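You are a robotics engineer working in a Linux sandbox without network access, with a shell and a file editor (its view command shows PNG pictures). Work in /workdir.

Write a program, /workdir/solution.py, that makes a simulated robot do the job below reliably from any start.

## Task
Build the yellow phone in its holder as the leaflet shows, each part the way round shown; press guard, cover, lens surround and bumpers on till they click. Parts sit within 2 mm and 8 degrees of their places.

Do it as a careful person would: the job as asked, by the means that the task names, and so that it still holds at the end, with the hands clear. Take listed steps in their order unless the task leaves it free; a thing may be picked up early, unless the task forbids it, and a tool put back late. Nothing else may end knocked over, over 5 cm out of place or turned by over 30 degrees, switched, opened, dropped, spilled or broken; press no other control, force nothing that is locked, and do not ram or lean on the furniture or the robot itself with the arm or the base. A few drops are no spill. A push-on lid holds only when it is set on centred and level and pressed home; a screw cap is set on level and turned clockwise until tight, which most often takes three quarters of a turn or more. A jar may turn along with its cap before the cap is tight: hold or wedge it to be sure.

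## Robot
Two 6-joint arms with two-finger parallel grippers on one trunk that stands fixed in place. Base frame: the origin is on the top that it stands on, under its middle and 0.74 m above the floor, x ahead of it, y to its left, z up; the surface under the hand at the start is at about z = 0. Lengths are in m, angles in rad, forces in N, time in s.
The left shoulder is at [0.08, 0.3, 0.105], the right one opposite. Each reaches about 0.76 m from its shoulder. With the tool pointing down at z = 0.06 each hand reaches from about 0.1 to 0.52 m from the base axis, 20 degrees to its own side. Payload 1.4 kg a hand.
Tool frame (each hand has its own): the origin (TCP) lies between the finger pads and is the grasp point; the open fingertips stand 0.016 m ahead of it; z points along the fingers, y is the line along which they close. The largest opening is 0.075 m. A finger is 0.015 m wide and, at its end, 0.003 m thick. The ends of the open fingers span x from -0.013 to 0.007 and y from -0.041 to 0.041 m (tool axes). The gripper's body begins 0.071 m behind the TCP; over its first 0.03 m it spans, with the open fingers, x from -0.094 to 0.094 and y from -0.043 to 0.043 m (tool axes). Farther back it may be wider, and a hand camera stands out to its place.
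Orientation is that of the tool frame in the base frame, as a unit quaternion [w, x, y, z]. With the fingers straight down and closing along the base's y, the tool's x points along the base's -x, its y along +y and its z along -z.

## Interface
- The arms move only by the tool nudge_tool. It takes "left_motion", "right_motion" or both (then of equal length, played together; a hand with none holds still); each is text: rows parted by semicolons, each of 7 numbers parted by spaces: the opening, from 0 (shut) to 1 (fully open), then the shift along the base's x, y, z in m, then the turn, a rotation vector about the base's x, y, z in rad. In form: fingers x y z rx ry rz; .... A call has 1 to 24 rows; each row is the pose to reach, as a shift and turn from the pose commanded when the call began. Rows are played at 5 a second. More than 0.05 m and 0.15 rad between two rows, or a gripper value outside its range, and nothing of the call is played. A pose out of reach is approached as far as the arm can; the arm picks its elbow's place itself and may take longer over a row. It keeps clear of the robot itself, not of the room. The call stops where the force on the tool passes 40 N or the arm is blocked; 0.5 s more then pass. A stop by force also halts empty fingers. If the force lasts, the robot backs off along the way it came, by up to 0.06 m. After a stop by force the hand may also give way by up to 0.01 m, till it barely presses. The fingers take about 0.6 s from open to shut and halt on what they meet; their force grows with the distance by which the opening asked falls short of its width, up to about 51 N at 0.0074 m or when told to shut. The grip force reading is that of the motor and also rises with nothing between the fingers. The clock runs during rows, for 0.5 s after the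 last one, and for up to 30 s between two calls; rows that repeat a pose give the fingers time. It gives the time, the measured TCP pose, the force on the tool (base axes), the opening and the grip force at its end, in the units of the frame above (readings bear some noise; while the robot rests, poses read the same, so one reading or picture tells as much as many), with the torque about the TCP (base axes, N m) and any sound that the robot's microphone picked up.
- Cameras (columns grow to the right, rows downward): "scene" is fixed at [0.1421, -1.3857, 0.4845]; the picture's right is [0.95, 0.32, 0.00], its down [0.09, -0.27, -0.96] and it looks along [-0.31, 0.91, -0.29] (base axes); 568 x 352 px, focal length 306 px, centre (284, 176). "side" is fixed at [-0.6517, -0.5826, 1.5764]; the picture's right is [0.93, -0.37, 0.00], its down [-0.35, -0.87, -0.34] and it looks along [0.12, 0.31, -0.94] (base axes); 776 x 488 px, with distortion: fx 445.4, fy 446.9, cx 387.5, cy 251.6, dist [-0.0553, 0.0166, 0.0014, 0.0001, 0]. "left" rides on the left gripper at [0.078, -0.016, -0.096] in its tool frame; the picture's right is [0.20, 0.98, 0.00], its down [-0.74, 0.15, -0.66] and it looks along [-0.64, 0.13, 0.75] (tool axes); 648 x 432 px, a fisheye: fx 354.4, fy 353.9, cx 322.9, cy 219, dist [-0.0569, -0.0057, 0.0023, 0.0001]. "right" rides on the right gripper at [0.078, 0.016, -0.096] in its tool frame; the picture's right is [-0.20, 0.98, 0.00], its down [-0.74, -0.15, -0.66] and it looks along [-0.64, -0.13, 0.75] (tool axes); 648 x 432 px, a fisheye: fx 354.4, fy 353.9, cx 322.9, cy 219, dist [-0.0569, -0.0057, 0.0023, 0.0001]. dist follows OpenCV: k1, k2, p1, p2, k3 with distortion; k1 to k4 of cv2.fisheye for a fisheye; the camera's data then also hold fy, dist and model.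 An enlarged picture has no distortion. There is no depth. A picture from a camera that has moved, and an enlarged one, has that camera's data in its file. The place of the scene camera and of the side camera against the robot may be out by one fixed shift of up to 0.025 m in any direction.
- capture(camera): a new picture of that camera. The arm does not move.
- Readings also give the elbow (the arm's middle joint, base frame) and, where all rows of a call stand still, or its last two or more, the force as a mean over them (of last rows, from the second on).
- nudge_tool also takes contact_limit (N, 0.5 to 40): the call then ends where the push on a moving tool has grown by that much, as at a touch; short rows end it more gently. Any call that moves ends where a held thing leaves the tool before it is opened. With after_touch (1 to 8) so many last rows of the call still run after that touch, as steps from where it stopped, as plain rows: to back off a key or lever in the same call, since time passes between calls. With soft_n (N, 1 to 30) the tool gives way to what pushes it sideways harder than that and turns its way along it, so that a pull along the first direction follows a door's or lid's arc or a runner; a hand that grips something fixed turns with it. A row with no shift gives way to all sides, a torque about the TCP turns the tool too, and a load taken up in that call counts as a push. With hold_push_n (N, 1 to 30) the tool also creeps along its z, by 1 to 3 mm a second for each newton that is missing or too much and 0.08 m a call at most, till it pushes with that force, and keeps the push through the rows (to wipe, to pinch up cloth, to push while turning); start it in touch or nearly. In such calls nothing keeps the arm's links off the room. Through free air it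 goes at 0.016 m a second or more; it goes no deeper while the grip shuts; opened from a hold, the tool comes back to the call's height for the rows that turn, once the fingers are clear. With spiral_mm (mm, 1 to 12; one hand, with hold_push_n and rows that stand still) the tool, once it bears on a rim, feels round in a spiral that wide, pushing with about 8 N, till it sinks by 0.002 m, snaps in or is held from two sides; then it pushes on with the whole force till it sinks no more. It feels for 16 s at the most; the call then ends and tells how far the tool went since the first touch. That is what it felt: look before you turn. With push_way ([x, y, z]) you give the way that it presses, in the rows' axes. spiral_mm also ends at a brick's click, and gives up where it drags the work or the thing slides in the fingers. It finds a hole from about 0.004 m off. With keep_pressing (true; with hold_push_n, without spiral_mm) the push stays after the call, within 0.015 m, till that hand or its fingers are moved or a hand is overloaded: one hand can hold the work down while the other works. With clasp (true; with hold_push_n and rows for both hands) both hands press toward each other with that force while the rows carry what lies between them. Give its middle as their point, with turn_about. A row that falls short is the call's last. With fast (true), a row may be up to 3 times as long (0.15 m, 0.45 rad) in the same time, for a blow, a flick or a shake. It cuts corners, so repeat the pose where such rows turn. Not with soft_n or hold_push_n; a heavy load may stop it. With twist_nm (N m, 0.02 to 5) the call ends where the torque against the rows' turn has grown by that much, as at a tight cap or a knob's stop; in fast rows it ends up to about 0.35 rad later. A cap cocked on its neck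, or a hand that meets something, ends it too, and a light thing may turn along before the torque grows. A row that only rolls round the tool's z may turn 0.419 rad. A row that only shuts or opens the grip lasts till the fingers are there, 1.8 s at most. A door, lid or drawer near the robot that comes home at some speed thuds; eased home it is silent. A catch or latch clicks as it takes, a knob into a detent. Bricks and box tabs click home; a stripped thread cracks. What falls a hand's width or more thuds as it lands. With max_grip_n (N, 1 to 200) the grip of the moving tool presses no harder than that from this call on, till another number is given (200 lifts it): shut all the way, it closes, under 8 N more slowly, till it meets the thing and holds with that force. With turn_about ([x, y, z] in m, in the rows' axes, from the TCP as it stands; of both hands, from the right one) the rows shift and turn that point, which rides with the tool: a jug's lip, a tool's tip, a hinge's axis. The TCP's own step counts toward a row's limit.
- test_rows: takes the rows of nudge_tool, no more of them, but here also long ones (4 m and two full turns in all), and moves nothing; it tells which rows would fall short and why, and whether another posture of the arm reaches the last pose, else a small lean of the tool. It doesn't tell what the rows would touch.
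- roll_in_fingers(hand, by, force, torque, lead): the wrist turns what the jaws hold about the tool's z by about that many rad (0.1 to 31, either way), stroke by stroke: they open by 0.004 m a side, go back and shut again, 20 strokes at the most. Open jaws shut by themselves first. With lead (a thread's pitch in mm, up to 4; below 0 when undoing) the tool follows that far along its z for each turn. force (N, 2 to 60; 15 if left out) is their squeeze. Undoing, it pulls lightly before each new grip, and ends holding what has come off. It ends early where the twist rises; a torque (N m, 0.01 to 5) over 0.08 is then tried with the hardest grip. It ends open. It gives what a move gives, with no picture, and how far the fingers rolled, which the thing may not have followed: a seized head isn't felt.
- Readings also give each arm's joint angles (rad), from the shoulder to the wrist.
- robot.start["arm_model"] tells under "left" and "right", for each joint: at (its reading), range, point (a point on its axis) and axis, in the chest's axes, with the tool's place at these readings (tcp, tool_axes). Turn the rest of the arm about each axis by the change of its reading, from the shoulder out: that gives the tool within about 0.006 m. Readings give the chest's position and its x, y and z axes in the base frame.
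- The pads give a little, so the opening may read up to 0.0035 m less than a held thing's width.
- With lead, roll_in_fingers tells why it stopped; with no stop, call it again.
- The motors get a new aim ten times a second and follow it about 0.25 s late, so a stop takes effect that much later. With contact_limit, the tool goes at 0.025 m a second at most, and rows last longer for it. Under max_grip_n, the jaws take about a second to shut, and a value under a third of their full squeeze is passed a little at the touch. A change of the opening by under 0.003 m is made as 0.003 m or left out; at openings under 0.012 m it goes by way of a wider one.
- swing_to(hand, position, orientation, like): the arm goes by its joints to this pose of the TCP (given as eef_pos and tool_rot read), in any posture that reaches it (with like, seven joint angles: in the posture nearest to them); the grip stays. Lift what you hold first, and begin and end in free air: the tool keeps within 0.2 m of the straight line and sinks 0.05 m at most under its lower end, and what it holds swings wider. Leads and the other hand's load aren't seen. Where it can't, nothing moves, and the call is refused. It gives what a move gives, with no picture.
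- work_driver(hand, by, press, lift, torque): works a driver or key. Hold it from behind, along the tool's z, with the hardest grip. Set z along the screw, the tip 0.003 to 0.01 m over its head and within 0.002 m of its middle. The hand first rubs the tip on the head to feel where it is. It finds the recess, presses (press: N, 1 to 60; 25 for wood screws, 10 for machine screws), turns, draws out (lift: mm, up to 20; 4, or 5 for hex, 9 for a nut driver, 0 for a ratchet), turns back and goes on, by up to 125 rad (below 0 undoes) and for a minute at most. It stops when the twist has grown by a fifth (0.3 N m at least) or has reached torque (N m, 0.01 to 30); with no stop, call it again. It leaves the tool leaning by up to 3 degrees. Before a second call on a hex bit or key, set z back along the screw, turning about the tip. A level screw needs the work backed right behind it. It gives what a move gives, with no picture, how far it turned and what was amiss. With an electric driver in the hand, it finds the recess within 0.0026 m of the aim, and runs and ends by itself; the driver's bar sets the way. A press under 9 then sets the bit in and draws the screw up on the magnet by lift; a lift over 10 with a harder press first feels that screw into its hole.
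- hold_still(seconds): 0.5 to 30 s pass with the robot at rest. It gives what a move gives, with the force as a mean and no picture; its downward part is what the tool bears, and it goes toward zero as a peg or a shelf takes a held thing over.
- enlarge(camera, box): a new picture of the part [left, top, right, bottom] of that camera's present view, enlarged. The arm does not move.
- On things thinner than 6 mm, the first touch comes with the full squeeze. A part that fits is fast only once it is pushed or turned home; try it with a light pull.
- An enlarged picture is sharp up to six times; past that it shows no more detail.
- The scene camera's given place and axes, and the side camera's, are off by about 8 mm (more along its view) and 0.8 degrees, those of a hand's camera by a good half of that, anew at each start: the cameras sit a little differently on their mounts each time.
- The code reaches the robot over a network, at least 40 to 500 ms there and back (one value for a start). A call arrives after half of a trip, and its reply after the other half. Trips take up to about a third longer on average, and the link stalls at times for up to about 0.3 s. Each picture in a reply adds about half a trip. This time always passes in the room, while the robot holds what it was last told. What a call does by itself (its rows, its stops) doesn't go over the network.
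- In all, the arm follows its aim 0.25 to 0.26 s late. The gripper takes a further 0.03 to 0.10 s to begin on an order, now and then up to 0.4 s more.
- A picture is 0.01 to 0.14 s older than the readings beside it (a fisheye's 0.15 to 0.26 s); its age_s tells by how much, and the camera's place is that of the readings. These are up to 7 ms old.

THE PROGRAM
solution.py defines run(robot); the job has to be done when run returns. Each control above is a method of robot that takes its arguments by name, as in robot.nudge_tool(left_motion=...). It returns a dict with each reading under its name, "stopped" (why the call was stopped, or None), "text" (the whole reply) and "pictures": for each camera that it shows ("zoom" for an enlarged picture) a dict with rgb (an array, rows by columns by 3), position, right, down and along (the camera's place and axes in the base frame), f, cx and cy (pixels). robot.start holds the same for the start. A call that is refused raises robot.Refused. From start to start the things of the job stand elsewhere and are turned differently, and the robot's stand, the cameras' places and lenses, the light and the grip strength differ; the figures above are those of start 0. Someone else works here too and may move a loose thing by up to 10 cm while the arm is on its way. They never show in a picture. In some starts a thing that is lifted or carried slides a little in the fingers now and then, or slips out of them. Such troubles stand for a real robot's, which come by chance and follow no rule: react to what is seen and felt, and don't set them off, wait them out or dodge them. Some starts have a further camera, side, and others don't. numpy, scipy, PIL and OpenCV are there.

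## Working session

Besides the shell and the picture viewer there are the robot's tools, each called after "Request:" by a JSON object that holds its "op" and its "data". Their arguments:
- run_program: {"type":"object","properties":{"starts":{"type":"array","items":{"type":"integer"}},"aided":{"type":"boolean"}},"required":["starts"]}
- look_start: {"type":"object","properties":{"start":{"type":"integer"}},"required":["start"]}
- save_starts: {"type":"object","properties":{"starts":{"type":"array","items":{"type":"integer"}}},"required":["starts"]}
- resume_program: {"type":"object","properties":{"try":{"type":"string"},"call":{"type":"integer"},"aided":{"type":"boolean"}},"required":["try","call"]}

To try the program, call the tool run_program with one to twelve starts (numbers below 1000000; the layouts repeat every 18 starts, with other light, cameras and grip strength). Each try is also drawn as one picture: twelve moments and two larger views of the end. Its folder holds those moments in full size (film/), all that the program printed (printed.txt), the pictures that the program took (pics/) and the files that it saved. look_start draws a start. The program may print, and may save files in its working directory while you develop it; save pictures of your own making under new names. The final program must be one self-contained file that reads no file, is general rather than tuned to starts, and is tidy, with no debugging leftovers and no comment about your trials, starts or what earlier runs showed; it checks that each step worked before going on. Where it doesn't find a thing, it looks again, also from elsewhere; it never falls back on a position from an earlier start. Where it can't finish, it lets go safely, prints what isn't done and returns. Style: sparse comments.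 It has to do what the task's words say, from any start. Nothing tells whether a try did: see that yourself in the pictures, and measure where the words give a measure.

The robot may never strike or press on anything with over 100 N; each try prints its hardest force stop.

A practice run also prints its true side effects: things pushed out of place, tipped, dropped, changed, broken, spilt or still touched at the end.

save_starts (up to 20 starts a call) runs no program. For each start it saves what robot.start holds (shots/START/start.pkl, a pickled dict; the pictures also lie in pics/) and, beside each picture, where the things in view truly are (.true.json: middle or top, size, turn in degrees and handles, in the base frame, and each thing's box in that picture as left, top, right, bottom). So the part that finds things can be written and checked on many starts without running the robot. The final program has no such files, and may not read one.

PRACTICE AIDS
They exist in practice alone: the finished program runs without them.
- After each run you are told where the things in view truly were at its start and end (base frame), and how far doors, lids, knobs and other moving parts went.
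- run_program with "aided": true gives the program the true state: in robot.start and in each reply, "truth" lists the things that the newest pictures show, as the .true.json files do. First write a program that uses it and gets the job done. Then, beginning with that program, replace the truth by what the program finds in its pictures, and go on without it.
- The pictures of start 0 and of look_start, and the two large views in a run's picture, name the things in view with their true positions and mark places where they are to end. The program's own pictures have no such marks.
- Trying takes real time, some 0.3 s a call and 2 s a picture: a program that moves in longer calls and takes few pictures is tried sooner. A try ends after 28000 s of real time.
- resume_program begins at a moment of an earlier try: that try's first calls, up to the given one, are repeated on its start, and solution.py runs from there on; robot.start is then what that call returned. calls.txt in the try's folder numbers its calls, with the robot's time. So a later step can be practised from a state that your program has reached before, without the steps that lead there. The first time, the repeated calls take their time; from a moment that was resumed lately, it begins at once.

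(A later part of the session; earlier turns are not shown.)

```bash
cd /workdir && for s in 300 302 303 305 307 309 310 311; do echo "## $s"; tac runs/049_start$s/trace.txt | sed '/DROP vibration/q' | tac | grep -v "^\.\|rig" | head -9 | cut -c1-150 | paste - - ; done; cat src/i_sight.py
```

```text
## 300
DROP vibration motor [0.47 5.64 0.  ] 11	!!! slipped
  inspect vibration motor [  2.7 -70.5  26. ] t174 y94 w81 sh-0.21 su0.73	  [pic 195 inspect]
  inspect vibration motor [-20.4 -50.6  20.9] t10 y1 w-21 sh-0.18 su0.56	  [pic 196 inspect]
  band 0.510	  [pic 197 tile]
  leads ['vibration motor [-19.9 -51.4  20.2] t6 y-0 w39 sh-0.17 su0.64']	
## 302
DROP vibration motor [-3.74 -0.2   0.  ] 11	!!! slipped
  inspect vibration motor [-19.8 -54.4  20.1] t12 y1 w18 sh-0.12 su0.60	  [pic 156 inspect]
  inspect vibration motor [-17.8 -55.3  19.6] t1 y1 w-30 sh-0.18 su0.45	  [pic 157 inspect]
  band 0.004	  band 0.005
  [pic 158 tile]	
## 303
DROP vibration motor [-2.24 -4.42  0.  ] 10	!!! slipped
  inspect vibration motor [-20.8 -52.3  21.4] t88 y-37 w22 sh-0.22 su0.68	  [pic 208 inspect]
  inspect vibration motor [-23.3 -55.1  23.5] t141 y-93 w4 sh-0.12 su0.44	  [pic 209 inspect]
  inspect vibration motor [-23.7 -54.9  23.4] t141 y-94 w-8 sh-0.12 su0.35	  [pic 210 inspect]
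  [pic 211 tile]	
## 305
DROP vibration motor [3.61 2.22 0.  ] 14	!!! slipped
  inspect vibration motor [-20.5 -52.8  20.2] t20 y1 w28 sh-0.17 su0.74	  [pic 78 inspect]
  inspect vibration motor [-27.9  44.4  26.1] t75 y-5 w15 sh0.00 su0.47	  [pic 79 inspect]
  inspect vibration motor [-27.9  44.4  26.1] t75 y-5 w10 sh0.00 su0.31	  [pic 80 inspect]
  [pic 81 tile]	
## 307
DROP vibration motor [2.81 5.05 0.  ] 15	!!! slipped
  inspect vibration motor [ 13.9 -44.   21. ] t164 y93 w19 sh-0.15 su0.51	  [pic 161 inspect]
  inspect vibration motor [ 13.9 -44.3  20.7] t164 y93 w-25 sh-0.15 su0.35	  [pic 162 inspect]
  band 0.027	  band 0.039
  [pic 163 tile]	
## 309
DROP vibration motor [-1.24 -3.73  0.  ] 14	!!! slipped
  inspect vibration motor [-24.8 -50.4  22.2] t141 y10 w-15 sh-0.12 su0.36	  [pic 154 inspect]
  inspect vibration motor [-25.3 -50.4  22.4] t141 y11 w-25 sh-0.12 su0.25	  [pic 155 inspect]
  [pic 156 tile]	  leads []
  [pic 157 tile]	
## 310
DROP vibration motor [-3.05 -0.99  0.  ] 15	!!! slipped
  inspect vibration motor [-19.7 -53.   20.4] t10 y-178 w14 sh-0.19 su0.68	  [pic 136 inspect]
  inspect vibration motor [ 18.7 -51.6  19.9] t180 y90 w-8 sh-0.05 su0.43	  [pic 137 inspect]
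  band 0.723	  [pic 138 tile]
  leads ['vibration motor [-19.7 -54.5  20.1] t7 y-1 w30 sh-0.17 su0.72']	
## 311
DROP vibration motor [4.06 0.42 0.  ] 13	!!! slipped
  inspect vibration motor [-21.  -54.3  21.6] t96 y161 w29 sh-0.19 su0.74	  [pic 134 inspect]
  inspect vibration motor [ 18.3 -61.   19.9] t180 y90 w6 sh-0.01 su0.49	  [pic 135 inspect]
  inspect vibration motor [-20.1 -52.5  20. ] t22 y-178 w-10 sh-0.20 su0.58	  [pic 136 inspect]
  band 0.002	


# Per colour: log brightness against the mat's, log red / green, log blue / green; then their spreads.
TINTS = np.array([
    (-0.05, -0.72, 0.34, 0.35, 0.07, 0.05), (-0.85, -0.06, 0.05, 0.22, 0.07, 0.08), (-0.45, -0.07, 0.05, 0.2, 0.05, 0.05),
    (0.27, -0.05, 0.02, 0.25, 0.05, 0.045), (0.12, 0.04, -0.12, 0.35, 0.035, 0.035), (0.0, -0.03, 0.01, 0.17, 0.05, 0.045),
    (0.47, -0.02, -0.01, 0.18, 0.04, 0.04), (-0.28, 0.82, -0.03, 0.22, 0.15, 0.12), (-0.1, 0.52, -0.95, 0.25, 0.09, 0.24),
    (-0.2, 0.36, -0.68, 0.25, 0.08, 0.2), (-0.12, 0.19, -0.8, 0.25, 0.06, 0.16), (-0.52, -0.92, -0.42, 0.25, 0.17, 0.1),
    (-0.43, -0.48, 0.64, 0.25, 0.1, 0.1)])
BLUE_MAT = 0
ALL_COLOURS = range(len(TINTS))


def tint_density(tint, colour, side):
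    """The log density of a colour; side faces are darker, and bluer above the mat."""
    mean, spread = TINTS[colour, :3], np.diag(TINTS[colour, 3:] ** 2)
    if side:
        bounce = np.array([-0.06, -0.19, 0.14])
        mean, spread = mean + bounce - 0.42 * X, 1.3 * spread + np.outer(bounce, bounce)
    root = np.linalg.cholesky(inv(spread)).T
    far = cv2.transform(tint, np.c_[root, -root @ mean])
    return np.float32(np.log(np.linalg.det(root))) - 4.5 * np.log1p(cv2.transform(far * far, np.ones((1, 3)) / 6))


def measure_tint(view, balance):
    """Brightness and colour of each pixel, freed from the light; the mat in view updates the balance."""
    rgb = view.smooth(0.7)
    small = rgb[4::8, 4::8]
    r, g, b = np.moveaxis(small, -1, 0) + 1
    mat = (g > 1.6 * r) & (b > 1.12 * g) & (b < 1.7 * g) & (g > 40) & (b < 250)
    if mat.sum() > 300:
        balance.append(np.median(small[mat] / g[mat, None], 0))
    gains = ((0.455, 1, 1.43) / np.median(balance, 0)).astype(np.float32)
    r, g, b = np.moveaxis(small * gains, -1, 0) + 1
    table = (abs(r / g - 1.04) < 0.05) & (abs(b / g - 0.88) < 0.05)
    weight = (mat | table).astype(np.float32) + 1e-6
    light = np.log(g / np.where(table, 1.19, 1)).astype(np.float32)
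    overall = (light * weight).sum() / weight.sum()
    near = [cv2.GaussianBlur(a, (0, 0), 7) for a in (weight * (light - overall), weight)]
    light = cv2.resize(overall + near[0] / (near[1] + 0.05), rgb.shape[1::-1])
    logs = np.log(rgb * gains * (120 / np.exp(light))[..., None] + 8) - np.float32(np.log(128))
    return np.minimum(cv2.transform(logs, np.array([[1 / 3] * 3, [1, -1, 0], [0, -1, 1]])), np.float32([0.6, 9, 9]))


def fit_part(view, kind, T, doubt, reaches, others=(), prior=None):
    def edges(T):
        points, tangents, outward, rim, _ = kind.shape.visible_edges(T, view.eye, others)
        return points, tangents, outward, np.where(rim, 1, 0.5), lambda inner, _, outer: norm(
            (inner - outer) * np.sqrt(200 / (inner + outer + 20).mean(-1, keepdims=True)))

    return Fit(view, edges, T, doubt, reaches, prior)


def attitudes(kind, leaning):
    """The orientations to try for a part."""
    if leaning:
        k = np.arange(120) + 0.5
        tips = np.arccos(1 - k / 60)[:, None] * np.c_[np.cos(2.4 * k), np.sin(2.4 * k), 0 * k]
        spins = np.arange(0, 360 / (kind.symmetry or 360), 15) * DEG
        return (turn(tips)[:, None] @ turn(Z * spins[:, None])).reshape(-1, 3, 3)
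    sides = [(0 * X, kind.symmetry or 360), (np.pi * X, kind.symmetry or 360)]
    if kind.chunky:
        sides += [(np.pi / 2 * axis, 1) for axis in (X, Y)[:1 + (kind.symmetry == 2)]]
    step = 10 if kind.radius < 20 else 5
    return np.array([turn(Z * yaw * DEG) @ turn(tip) for tip, n in sides for yaw in np.arange(0, 360 / n, step)])


class Sight:
    """Looks for parts in a view, against what is known to be there already."""

    def __init__(self, view, arm, bench, without=()):
        self.view, self.arm, self.bench, self.without = view, arm, bench, without
        self.relief = bench.relief(*without)
        self.hand = arm.hand_solids(view.T @ inv(arm.mount(arm.errors)))
        self.known = np.zeros(view.rgb.shape[:2], np.uint16)
        for points, colours, alone in bench.scenery(without):
            self.mark(points, colours, alone)
        for points in arm.hand_hulls(view.T @ inv(arm.mount(arm.errors))):
            self.mark(points, ALL_COLOURS)
        tint = measure_tint(view, arm.balance)
        self.density = np.empty((2, len(TINTS), *self.known.shape), np.float16)
        for side, colour in np.ndindex(self.density.shape[:2]):
            self.density[side, colour] = tint_density(tint, colour, side)
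        # Metal may glint, the table does not.
        self.density[:, TABLE] -= 30 * np.maximum(tint[..., 0] - 0.42, 0)
        self.density[0, SILVER] = np.maximum(self.density[0, SILVER], self.density[0, [PALE, WHITE]].max(0) - 1)
        self.weigh()

    def mark(self, points, colours, alone=False):
        """Notes the colours that a known thing brings into the picture."""
        points = points[unit(points - self.view.eye) @ self.view.T[:3, 2] > 0.1]
        if len(points) > 2:
            mask = np.zeros(self.known.shape, np.uint8)
            cv2.fillConvexPoly(mask, cv2.convexHull(self.view.project(points).astype(np.int32)), 1)
            mask = (mask if alone else cv2.dilate(mask, np.ones((7, 7), np.uint8))) > 0
            self.known[mask] = sum(1 << c for c in set(colours)) | self.known[mask] * (not alone)

    def weigh(self):
        ground = np.maximum(self.density[0, [BLUE_MAT, TABLE]].astype(np.float32).max(0), 0.5)
        for c in ALL_COLOURS:
            ground = np.where(self.known & (1 << c), np.maximum(ground, self.density[:, c].astype(np.float32).max(0)), ground)
        self.evidence = np.empty_like(self.density)
        for side, colour in np.ndindex(self.density.shape[:2]):
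            self.evidence[side, colour] = np.clip((self.density[side, colour] - ground) / 3, -1, 1)
        self.evidence[:, :, self.known == sum(1 << c for c in ALL_COLOURS)] = 0
        # Metal that does not face up mirrors whatever is near.
        self.evidence[1, [SILVER, GOLD]] = np.maximum(self.evidence[0, [SILVER, GOLD]], -0.15)
        self.evidence[..., [0, -1], :] = self.evidence[..., [0, -1]] = 0

    def agree(self, colours, up, uv, table=None):
        """The evidence for colours at pixels."""
        h, w = self.known.shape
        u, v = np.clip(uv[..., 0] + 0.5, 0, w - 1).astype(int), np.clip(uv[..., 1] + 0.5, 0, h - 1).astype(int)
        return (self.evidence if table is None else table).ravel()[(((up < 0.8) * len(TINTS) + colours) * h + v) * w + u]

    def clues(self, kind, middle, size):
        """Points whose surroundings show the colours of a part."""
        axes = [np.arange(-s / 2, s / 2, 1.5) for s in size]
        points = np.stack(np.meshgrid(*axes, [0], indexing='ij'), -1)[:, :, 0] + (*middle[:2], MAT_TOP + 4)
        best = self.evidence[:, kind.colours].astype(np.float32).max((0, 1))
        found = np.maximum(sample(cv2.blur(best, (3, 3)), self.view.project(points)), 0) * self.view.sees(points)
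        mean = cv2.GaussianBlur(found.astype(np.float32), (0, 0), kind.radius / 3.3)
        peak = (mean == cv2.dilate(mean, np.ones((int(kind.radius) // 2 * 2 + 1,) * 2))) & (mean > 0.12)
        alone = mean - cv2.GaussianBlur(mean, (0, 0), kind.radius / 1.2)
        peak &= (alone > 0.05) & self.bench.open_to_view(points)
        return points[peak][np.argsort(-alone[peak])]

    def rests(self, kind, point, R):
        """The poses on the ray through a point in which a part, turned by R, rests on something."""
        under = -((kind.hull - kind.middle) @ R[2]).min()
        levels = np.arange(32, -1, -0.25)
        ray = (point - self.view.eye) / (point - self.view.eye)[2]
        ground = self.relief.at(point + ray * (levels + under - point[2])[:, None])
        levels = set(ground[abs(ground - levels) < 0.2])
        if MAT_TOP in levels and not kind.chunky and R[2, 2] > 0.99:
            levels.add(STAND)
        if np.float32(PARTITION) in levels:
            levels.add(FLOOR)
        return [pose(point + ray * (z + under - point[2]) - R @ kind.middle, R) for z in levels]

    def colour_scores(self, kind, faces, R, point, steps, offsets=0):
        """How much of the picture a part explains, for each step from the point and each orientation."""
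        normals = faces[:, 3:6] @ np.swapaxes(R, 1, 2)
        weight = faces[:, 6] * np.maximum(normals @ unit(self.view.eye - point), 0)
        shown = np.argsort(-weight, 1)[:, :len(faces) * 6 // 10]
        uv = self.view.project((faces[shown, :3] - kind.middle) @ np.swapaxes(R, 1, 2) + point + offsets)
        weight, up = np.take_along_axis(weight, shown, 1), np.take_along_axis(normals[..., 2], shown, 1)
        shifts = self.view.project(point + steps) - self.view.project(point)
        return np.array([(weight * self.agree(faces[shown, 7].astype(int), up, uv + s)).sum(1) for s in shifts])

    def lattice(self, n, spread):
        return np.stack(np.mgrid[-n:n + 1, -n:n + 1], -1).reshape(-1, 2) * spread / n @ self.view.T[:3, :2].T

    def guesses(self, kind, point, spread, R, axes, most):
        """The distinct poses near a point that fit the colours best, refined by turns about the axes."""
        steps = self.lattice(4 if len(R) < 400 else 3, spread)
        scores = self.colour_scores(kind, kind.sparse, R, point, steps)
        least = max(0.6 * scores.max(), 0.03 * np.prod(kind.size[:2]))
        while scores.max() > least and (most := most - 1) >= 0:
            k, m = np.unravel_index(scores.argmax(), scores.shape)
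            scores[:, (R * R[m]).sum((1, 2)) > 2.6] = 0
            middle, best = point + steps[k], R[m]
            for size in (1, 0.6, 0.35):
                turns = turn(np.vstack([0 * Z, axes, -axes]) * size * 9 * DEG / max(kind.radius / 15, 1)) @ best
                fine = self.lattice(1, size * spread / 6)
                near = self.colour_scores(kind, kind.shape.faces, turns, middle, fine)
                k, m = np.unravel_index(near.argmax(), near.shape)
                middle, best = middle + fine[k], turns[m]
            yield middle, best

    def judge(self, kind, T, doubt, reaches, prior=None):
        """A part fitted to the edges, with how much of the picture it explains and how well."""
        others = self.hand + self.bench.solids(T[:3, 3], 25 + kind.radius, *self.without)
        fit = fit_part(self.view, kind, T, doubt, reaches, others, prior)
        part = Part(kind, fit.T)
        part.covariance = fit.covariance
        points, area, colours, up = kind.shape.visible_faces(fit.T, self.view.eye, others)
        uv = self.view.project(points)
        area = area * self.view.inside(uv)
        colour = area @ self.agree(colours, up, uv)
        part.share, part.support = colour / (area.sum() + 0.2 * np.prod(kind.size[:2])), fit.support
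        own = np.max([self.agree(c, up, uv, self.density) for c in kind.colours], 0)
        misplaced = (area * (up > 0.8)) @ np.minimum(own - self.agree(colours, up, uv, self.density), 2)
        part.worth = colour - 0.8 * misplaced + 2.5 * fit.count * kind.step * (2 * fit.support - 0.6)
        if not part.flat and np.ptp(self.relief.at(apply(fit.T, 1.2 * kind.hull))) < 1:
            part.worth -= 0.6 * abs(part.worth)  # Nothing is known there that it could lean on.
        if part.middle[0] > MAT.at[0] + MAT.half[0] + 5 and part.bottom > MAT_TOP:
            part.worth = part.support = 0  # Only a drawing in the leaflet.
        return part

    def facing(self, part):
        return unit(self.view.eye - part.middle) @ part.T[:3, 2]

    def closed_end_shows(self, bumper):
        """The closed end of a bumper is of one even colour; the other has the hole."""
        T = self.laid(BUMPER, bumper.T if self.facing(bumper) > 0 else BUMPER.twins(bumper.T)[0]).T
        angles = np.arange(0, 360, 15)[:, None] * DEG
        rings = np.hstack([np.cos(angles), np.sin(angles), 0 * angles]) * np.array([1, 1.9, 2.8])[:, None, None]
        red = sample(self.view.smooth(0.7), self.view.project(apply(T, rings + BUMPER.size[2] * Z)))[..., 0]
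        trace('  even %.2f facing %.2f' % (np.percentile(red, 12) / np.percentile(red, 85), self.facing(bumper)))  #DBG
        return np.percentile(red, 12) > 0.76 * np.percentile(red, 85)

    def band_shows(self, motor):
        """The motor has a band across its top, though a glint may hide it; its underside is plain."""
        T = self.laid(MOTOR, min(motor.T, MOTOR.twins(motor.T)[0], key=tilt_of)).T
        points = np.stack(np.meshgrid(np.linspace(-3, 3, 9), (-1.6, 1.6, -3.5, 3.5), MOTOR.size[2]), -1).reshape(2, -1, 3)
        on, beside = np.log(sample(self.view.smooth(0.7), self.view.project(apply(T, points))) + 10).mean(1)
        trace('  band %.3f' % norm(on - beside))  #DBG
        return norm(on - beside) > 0.06

    def laid(self, kind, T):
        doubt = doubt_in(pose(), (1.5, 1.5, 0.2), (0.2, 0.2, 5))
        return self.judge(kind, T, doubt, kind.step * np.array([2, 1.2, 0.7, 0.4]))

    def lying(self, kind, point, spread, most=3):
        """The best fits of a part that lies flat near a point."""
        return [self.laid(kind, T) for middle, R in self.guesses(kind, point, spread, attitudes(kind, False), Z[None], most)
                for T in self.rests(kind, middle, R)]

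    def follow(self, part, spread, doubt, axis=Z):
        """A part found again near its pose; it may have turned a little about the axis."""
        kind = part.kind
        turns = turn(axis * np.arange(-2, 3)[:, None] * 8 * DEG / max(kind.radius / 15, 1)) @ part.T[:3, :3]
        starts = [part.T] + [pose(middle - R @ kind.middle, R)
                             for middle, R in self.guesses(kind, part.middle, spread, turns, axis[None], 1)]
        reaches = kind.step * np.array([2, 1.2, 0.7, 0.4])
        return by_worth(self.judge(kind, T, doubt, reaches, part.T) for T in starts)[0]

    def propped(self, kind, T):
        """A free fit, moved along the line of sight till the part touches what is under it."""
        T = self.judge(kind, T, doubt_in(pose(), (2, 2, 2), (10, 10, 10)), kind.step * np.array([2.5, 1.6, 1])).T
        ray = unit(apply(T, kind.middle) - self.view.eye)
        poses = shifted(T, np.arange(-25, 25, 0.25)[:, None] * ray)
        T = poses[np.argmax(self.relief.lift(poses, kind.shape.faces[:, :3]) > 0.4)]
        return self.judge(kind, T, doubt_in(pose(), (1, 1, 0.3), (5, 5, 5)), (1, 0.7, 0.4))

    def tipped(self, kind, middle, R):
        """The middles and orientations in which a part rests on uneven ground, on the same line of sight."""
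        under = kind.shape.faces[kind.shape.faces[:, 3:6] @ R[2] < 0.5, :3] - kind.middle
        ray = (middle - self.view.eye) / (middle - self.view.eye)[2]
        rests = []
        for height in (30, 14):
            point, best = middle + ray * (height - middle[2]), R
            for size in (10, 7, 3, 1):
                turns = turn(np.mgrid[-3:4, -3:4, :1].reshape(3, -1).T * size * DEG) @ best
                lifts = self.relief.lift(pose(point, turns), under)
                point, best = point + ray * lifts.min(), turns[lifts.argmin()]
            rests.append((point, best))
        return rests[:1 + (norm(rests[0][0] - rests[1][0]) > 2)]

    def tumbled(self, kind, point, spread, most):
        """Fits of a part that has come to lie askew on other things near a point."""
        found = []
        for start in self.guesses(kind, point, spread, attitudes(kind, False), Z[None], most):
            for middle, R in self.tipped(kind, *start):
                turns = turn(Z * np.arange(-2, 3)[:, None] * 8 * DEG / max(kind.radius / 25, 1)) @ R
                middle, R = next(self.guesses(kind, middle, spread / 2, turns, np.eye(3), 1), (middle, R))
                found.append(self.propped(kind, pose(middle - R @ kind.middle, R)))
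        return found

    def outlines(self, kind, most):
        """Middles and orientations at which edges in the picture trace all four sides of a part's top, on the phone."""
        colours, points, seen = self.view.from_above(Z * RIM, (110, 180), kind.step)
        logs = np.log(colours + 20)
        # Squared, a slope from dark to light counts the same as one from light to dark.
        edge = ((cv2.Sobel(logs, -1, 0, 1) + 1j * cv2.Sobel(logs, -1, 1, 0)) ** 2).sum(-1)
        edge *= seen / (abs(edge) + 0.3)
        half, reach = np.r_[kind.body.half, kind.body.z[1] / 2], int(kind.radius / kind.step) + 4
        R = attitudes(kind, False)
        R = R[R[:, 2, 2] > -0.5]
        scores = np.ones((len(R), *seen.shape), np.float32)
        for score, axes in zip(scores, R):
            u, v = (axes * half / kind.step)[:2, abs(axes[2]) < 0.5].T
            for out, along in ((u, v), (-u, v), (v, u), (-v, u)):
                side = np.zeros((2 * reach + 1,) * 2, np.float32)
                cv2.line(side, *(np.int32(reach + 0.5 + out + end * along)[::-1] for end in (-0.9, 0.9)), 1)
                met = cv2.GaussianBlur(np.float32((edge / (unit(out) @ (1, 1j)) ** 2).real), (0, 0), 0.8)
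                score *= np.maximum(cv2.filter2D(met, -1, side / side.sum()), 0.05)
        best = scores.max(0)
        peaks = np.flatnonzero((best == cv2.dilate(best, np.ones((7, 7)))) & (best > 1e-3))
        for cell in peaks[np.argsort(-best.flat[peaks])][:most]:
            axes = R[scores.reshape(len(R), -1)[:, cell].argmax()]
            yield points.reshape(-1, 3)[cell] - abs(axes[2]) @ half * Z, axes

    def traced(self, kind, near):
        """Fits of a part that lies on the phone, where its colours may not stand out."""
        found = []
        for middle, R in self.outlines(kind, 8) if norm(near[:2]) < 120 else []:
            found += [self.laid(kind, T) for T in self.rests(kind, middle, R)]
            found += [self.propped(kind, pose(middle - R @ kind.middle, R)) for middle, R in self.tipped(kind, middle, R)]
        return found

    def leaning(self, kind, point, most):
        """Fits of a part that stands on the table near a point and leans on the mat's edge."""
        edge = max(MAT.planes()[:-2], key=lambda plane: plane @ np.r_[point, 1])
        out, away = edge[:3], edge @ np.r_[point, 1]
        if not (kind.chunky and -15 < away < 25):
            return []
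        R = attitudes(kind, True)
        body = (kind.shape.edges[::2, :3] - kind.middle) @ np.swapaxes(R, 1, 2)
        across, low = body @ out, body[..., 2].min(1, keepdims=True)
        offsets = -np.where(body[..., 2] < low + MAT_TOP, across, 0).min(1, keepdims=True) * out - (low + MAT_TOP) * Z
        stable = np.where(body[..., 2] < low + 1, across, -9).max(1) > 1
        R, offsets = R[stable], offsets[stable]
        start = np.r_[(point - away * out)[:2], MAT_TOP]
        steps = np.arange(-12, 12.1, 1.2)[:, None] * np.cross(Z, out)
        scores = self.colour_scores(kind, kind.sparse, R, start, steps, offsets[:, None])
        starts = pose(start + steps[scores.argmax(0)] + offsets - R @ kind.middle, R)[np.argsort(-scores.max(0))]
        doubt = doubt_in(pose(), (1.5, 1.5, 0.5), (8, 8, 8))
        return by_worth(self.judge(kind, T, doubt, kind.step * np.array([3, 2, 1.2, 0.7, 0.4]))
                        for T in starts[:most * (scores.max() > 0.04 * np.prod(kind.size[:2]))])

    def with_twins(self, parts):
        parts = by_worth(parts)
        return by_worth(parts + [self.laid(part.kind, T) for part in parts[:2] for T in part.kind.twins(part.T)])

    def examine(self, kinds, last):
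        """Fits of these kinds of part where one was last, best first; leaning ones too if none lies clearly flat."""
        point, spread = last.middle, 4 + last.kind.radius / 8
        found = [self.laid(last.kind, place) for place in last.kind.places if norm(place[:3, 3] - point) < 20]
        found = self.with_twins(found + [part for kind in kinds for part in self.lying(kind, point, spread, 5)])
        if not found or found[0].support < 0.8:
            found += [part for part in sift(self, [last.kind], point, (100, 100)) if part.sure]
            found = by_worth(found)
        if not found or found[0].support < 0.8:
            starts = [(part.kind, part.T) for part in found[:2]] + [
                (last.kind, shifted(last.T, step)) for step in self.lattice(1, 3)] + [
                (kind, pose(middle - R @ kind.middle, R)) for kind in kinds if kind.chunky
                for middle, R in self.guesses(kind, point, spread, attitudes(kind, True), np.eye(3), 10)]
            found += [self.propped(*start) for start in starts]
            found += [part for kind in kinds for part in self.leaning(kind, point, 40)[:3]]
            found += self.tumbled(last.kind, point, spread, 6) + self.traced(last.kind, point)
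        return [part for part in self.with_twins(found) if not part.among(self.bench.parts)]


def agreed(sights, parts):
    """The fits that all the sights together bear out best, each as the last sight shows it."""
    for part in parts:
        doubt = doubt_in(pose(), (1.5, 1.5, 0.2), (0.2, 0.2, 4)) if part.flat else doubt_in(pose(), (1.5, 1.5, 0.7), [4] * 3)
        fits = [part]
        for sight in sights:
            fits.append(sight.judge(part.kind, fits[-1].T, doubt, part.kind.step * np.array([3, 2, 1.2, 0.7, 0.4])))
            if not part.flat:
                doubt = fits[-1].covariance + doubt_in(pose(), (0.7, 0.7, 0.5), [1] * 3)
        fits[-1].worth = np.mean([fit.worth for fit in fits[1:]])
        fits[-1].support = np.mean([fit.support for fit in fits[1:]])
        fits[-1].share = max(fit.share for fit in fits[1:])
        yield fits[-1]


def plain(part, sights):
    """Whether the sights leave no doubt how the part lies."""
    usual = part.T[2, 2] > 0.5 or part.kind in TWO_FACED or len(sights) > 1
    return part.flat and part.sure and part.support > (0.65 if usual else 0.8) and (
        part.kind is not BUMPER or any(abs(sight.facing(part)) > 0.35 for sight in sights)) and (
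        part.kind is not MOTOR or any(sight.band_shows(part) for sight in sights))


def true_way_up(part, sights):
    """The part's pose, turned over if its markings say so; the outline of some parts does not tell."""
    over = part.kind.twins(part.T)[0]
    if part.kind in TWO_FACED:
        return min(part.T, over, key=tilt_of)
    if part.kind is BUMPER:
        sight = max(sights, key=lambda sight: abs(sight.facing(part)))
        if sight.closed_end_shows(part) != (sight.facing(part) > 0):
            return sights[-1].laid(BUMPER, over).T
    if part.kind is MOTOR and abs(over[2, 2]) > 0.9 and any(sight.band_shows(part) for sight in sights) == (over[2, 2] > 0):
        return over
    return part.T


def by_worth(parts):
    """The parts, best first; one that lies in an unusual way has to be clearly better."""
    def odds(part):
        if part.kind.radius > 25 and part.T[2, 2] < 0:
            return 0.5
        return 0.85 if not part.flat else 1 if part.T[2, 2] > 0.9 else 0.93
    return sorted(parts, key=lambda part: -min(part.worth * odds(part), part.worth))


def find_leaflet(views):
    """The pose of the leaflet's foot, where the paper begins behind the mat, or None."""
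    steps, count = 0, 0
    for view in views:
        colours, points, seen = view.from_above((225, 0, LEAFLET_FOOT), (110, 640), 1.0)
        light = np.log(colours[..., 0] + 10)
        seen = seen[4:] & seen[:-4] & (norm(points[4:] - view.eye) < 400)
        steps += np.clip(light[4:] - light[:-4], -0.1, 0.3) * (colours[:-4, :, 2] < 1.15 * colours[:-4, :, 0]) * seen
        count += seen
    steps = (steps - 0.1 * count) / np.maximum(count, 1)
    best = 20, None
    for slope in np.arange(-0.1, 0.1, 0.004):
        rows = np.arange(len(steps))[:, None] + (slope * points[0, :, 1]).round().astype(int)
        sums = np.take_along_axis(steps, np.clip(rows, 0, len(steps) - 1), 0).cumsum(1)
        score = sums[:, 420:] - sums[:, :-420]
        score[np.argmax(score.max(1) > 0.6 * score.max()) + 3:] = 0
        i, j = np.unravel_index(score.argmax(), score.shape)
        if score[i, j] > best[0]:
            foot = pose((points[i + 2, 0, 0], 0, 0), turn(-Z * slope))
            best = score[i, j], foot @ pose(Y * points[0, j + 210, 1])
    return best[1]


def sift(sight, kinds, middle, size, leaning=False):
    """All fits of these kinds of part that a view suggests."""
    found = []
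    for kind in kinds:
        for point in sight.clues(kind, middle, size)[:6 if kind.radius < 15 else 2]:
            found += sight.lying(kind, point, 3 + kind.radius / 4)
            if leaning:
                found += sight.leaning(kind, point, 20)[:1] + sight.tumbled(kind, point, 3 + kind.radius / 4, 4)
    return [part for part in found if part.share > 0.1 and part.support > 0.25]
```

```bash
cd /workdir && cat dev/off.py; ls -la runs/049_start300/log.pkl; nproc
```

```text
import sys,pickle,glob,time; sys.path.insert(0,'/workdir')
from lib import *
np.set_printoptions(precision=2,suppress=True,linewidth=200)
ORDER=KINDS+[BUMPER]*3
NAMES={'logic':LOGIC,'blue camera':BLUE,'large':LARGE,'earpiece':EARPIECE,'selfie':SELFIE,'port':PORT,'loudsp':SPEAKER,'motor':MOTOR,'guard':GUARD,'battery':BATTERY,'back cover':COVER,'surround':SURROUND,'bumper':BUMPER}
def truth(d):
    T=pickle.load(open(d+'/truth.pkl','rb')); F=np.array(T['yellow phone frame']['centre'])*(1000,1000,0); out=[]
    for t in T.values():
        for k,kind in NAMES.items():
            if k in t['name'] and 'centre' in t and t['centre'][2]>0:
                c=np.array(t['centre'])*1000-F; z=t['foot_top_z'][0]*1000
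                out.append((kind,pose((c[0],c[1],z),turn(Z*(t['yaw']+90)*DEG)),t['tilt'],c))
    return out
import json,types
def layout(s):
    T={}
    for f in glob.glob(f'shots/{s}/pics/*.true.json'):
        for t in json.load(open(f))['things']:
            if 'centre' in t: T[t['name']+str(t['centre'])]=t
    for f in glob.glob(f'runs/013_start{s}/truth.pkl'):
        for t in pickle.load(open(f,'rb')).values():
            if 'centre' in t: T[t['name']+str(t['centre'])]=t
    for t in T.values():
        for k,o in (('logic',(80,135)),('guard',(80,205)),('back cover',(110,0)),('port',(-5,-170)),('frame',(0,0))):
            if k in t['name']: F=np.r_[np.array(t['centre'][:2])*1000-o,0]
    bench=Bench(); foot=pose((200,0,0))
    for t in T.values():
        c=np.array(t['centre'])*1000-F
        if 'leaflet' in t['name']: foot=pose((c[0]-96.5,c[1],0))
        for k,kind in NAMES.items():
            if k in t['name']:
                z=t['foot_top_z'][0]*1000; P=Part(kind,pose((c[0],c[1],z),turn(Z*(t['yaw']+90)*DEG))); P.tilt=t['tilt']
                if t['tilt']>3:
                    R=turn(Z*(t['yaw']+90)*DEG)@turn(X*t['tilt']*DEG); P.T=pose(c-R[:,2]*kind.size[2]/2,R); P.T[2,3]+=max(z,0)-P.bottom
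                bench.parts.append(P)
                if z>14: bench.add_stand(P)
    bench.add_leaflet(foot); bench.foot=foot
    robot=types.SimpleNamespace(start=pickle.load(open(f'shots/{s}/start.pkl','rb')))
    arms=[Arm(robot,x,bench.fixed) for x in ('left','right')]
    for a in arms: a.base=pose(-F)
    bench.robot=pose(-F)
    return bench,arms,F
-rw-r--r-- 1 agent agent 228011765 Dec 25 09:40 runs/049_start300/log.pkl
2
```

```bash
cd /workdir; ls; cat build.sh; wc -l src/*; diff -rq src /tmp/src_0900; diff -r /tmp/src_0710 src | head -300
```

```text
__pycache__
build.sh
dev
lib.py
pics
runs
shots
solution.py
src
start0
truth_all.txt
#!/bin/bash
# ./build.sh                -> final solution.py (lines tagged #DBG removed)
# ./build.sh dev/common.py  -> solution.py with tracing
cd /workdir; cat src/*.py | grep -v '#DBG' > lib.py
if [ $# -eq 0 ]; then cp lib.py solution.py; else cat src/*.py "$@" > solution.py; fi
python3 -m py_compile solution.py && wc -l solution.py
   117 src/a_geometry.py
   142 src/b_shapes.py
   117 src/c_view.py
   102 src/d_rig.py
   333 src/e_arm.py
    79 src/f_locate.py
    82 src/g_parts.py
   163 src/h_bench.py
   413 src/i_sight.py
   278 src/j_plan.py
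   584 src/k_work.py
  2410 total
diff -r /tmp/src_0710/h_bench.py src/h_bench.py
25a26,29
>     def on_phone(self):
>         return OUTER.covers(self.middle[None])[0]
> 
>     @property
diff -r /tmp/src_0710/j_plan.py src/j_plan.py
28c28
< def closing_ways(part):
---
> def closing_ways(part, scant):
32c32
<         return [(s * R[:, i], size[i]) for i in (0, 1) for s in (1, -1) if abs(R[2, i]) < 0.65 and size[i] < 66]
---
>         return [(s * R[:, i], size[i]) for i in range(2 + scant) for s in (1, -1) if abs(R[2, i]) < 0.65 and size[i] < 66]
54c54
< def grasp_families(part, relief):
---
> def grasp_families(part, relief, scant):
59c59
<     for way, width in closing_ways(part):
---
>     for way, width in closing_ways(part, scant):
77c77
<             good = free.any(0) & (area > (7 if height > 2 else 1))
---
>             good = free.any(0) & (area > (1 if scant or height < 2 else 7))
87c87
< def transfers(arms, part, goals, extra, relief, slack, tilt=47.2 * DEG):
---
> def transfers(arms, part, goals, extra, relief, slack, tilt=47.2 * DEG, scant=False):
89c89
<     families = list(grasp_families(part, relief))
---
>     families = list(grasp_families(part, relief, scant))
163c163
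<     def staging(self, part, ups, leans):
---
>     def staging(self, part, ups, leans, scant=False):
172c172
<         return transfers(self.arms, part, goals[clear], extra[clear], self.relief, 0)
---
>         return transfers(self.arms, part, goals[clear], extra[clear], self.relief, 0, scant=scant)
209a210,216
> 
>     def pinch(self, part):
>         """A move that lifts a small part out of the phone by what little of it the fingers can get at."""
>         if not (part.kind.chunky and part.on_phone):
>             return None
>         ups = [up for up in sum(sides_of(part), []) if up @ part.T[2, :3] > 0.5]
>         return next(iter(self.staging(part, ups, (0, 13 * DEG), True)), None)
diff -r /tmp/src_0710/k_work.py src/k_work.py
176c176
<         outlined = lies_at(part, nearest_place(part)) or part.support > 0.55 and OUTER.covers(part.middle[None])[0]
---
>         outlined = lies_at(part, nearest_place(part)) or part.support > 0.55 and part.on_phone
490c490
<         near, coaxed, angle = place[:3, 3], False, 0
---
>         near, coaxed, angle, stuck, shoved = place[:3, 3], False, 0, 0, []
494c494
<         for _ in range(24):
---
>         for _ in range(36):
509a510,512
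>                     stuck += 1
>                     move = stuck % 3 and planner.pinch(part)
>                 if not move:
512c515,517
<                     if not self.shove(part, planner):
---
>                     futile = part.on_phone and sum(norm(part.middle - spot) < 3 for spot in shoved) % 3
>                     shoved.append(part.middle)
>                     if futile or not self.shove(part, planner):
```

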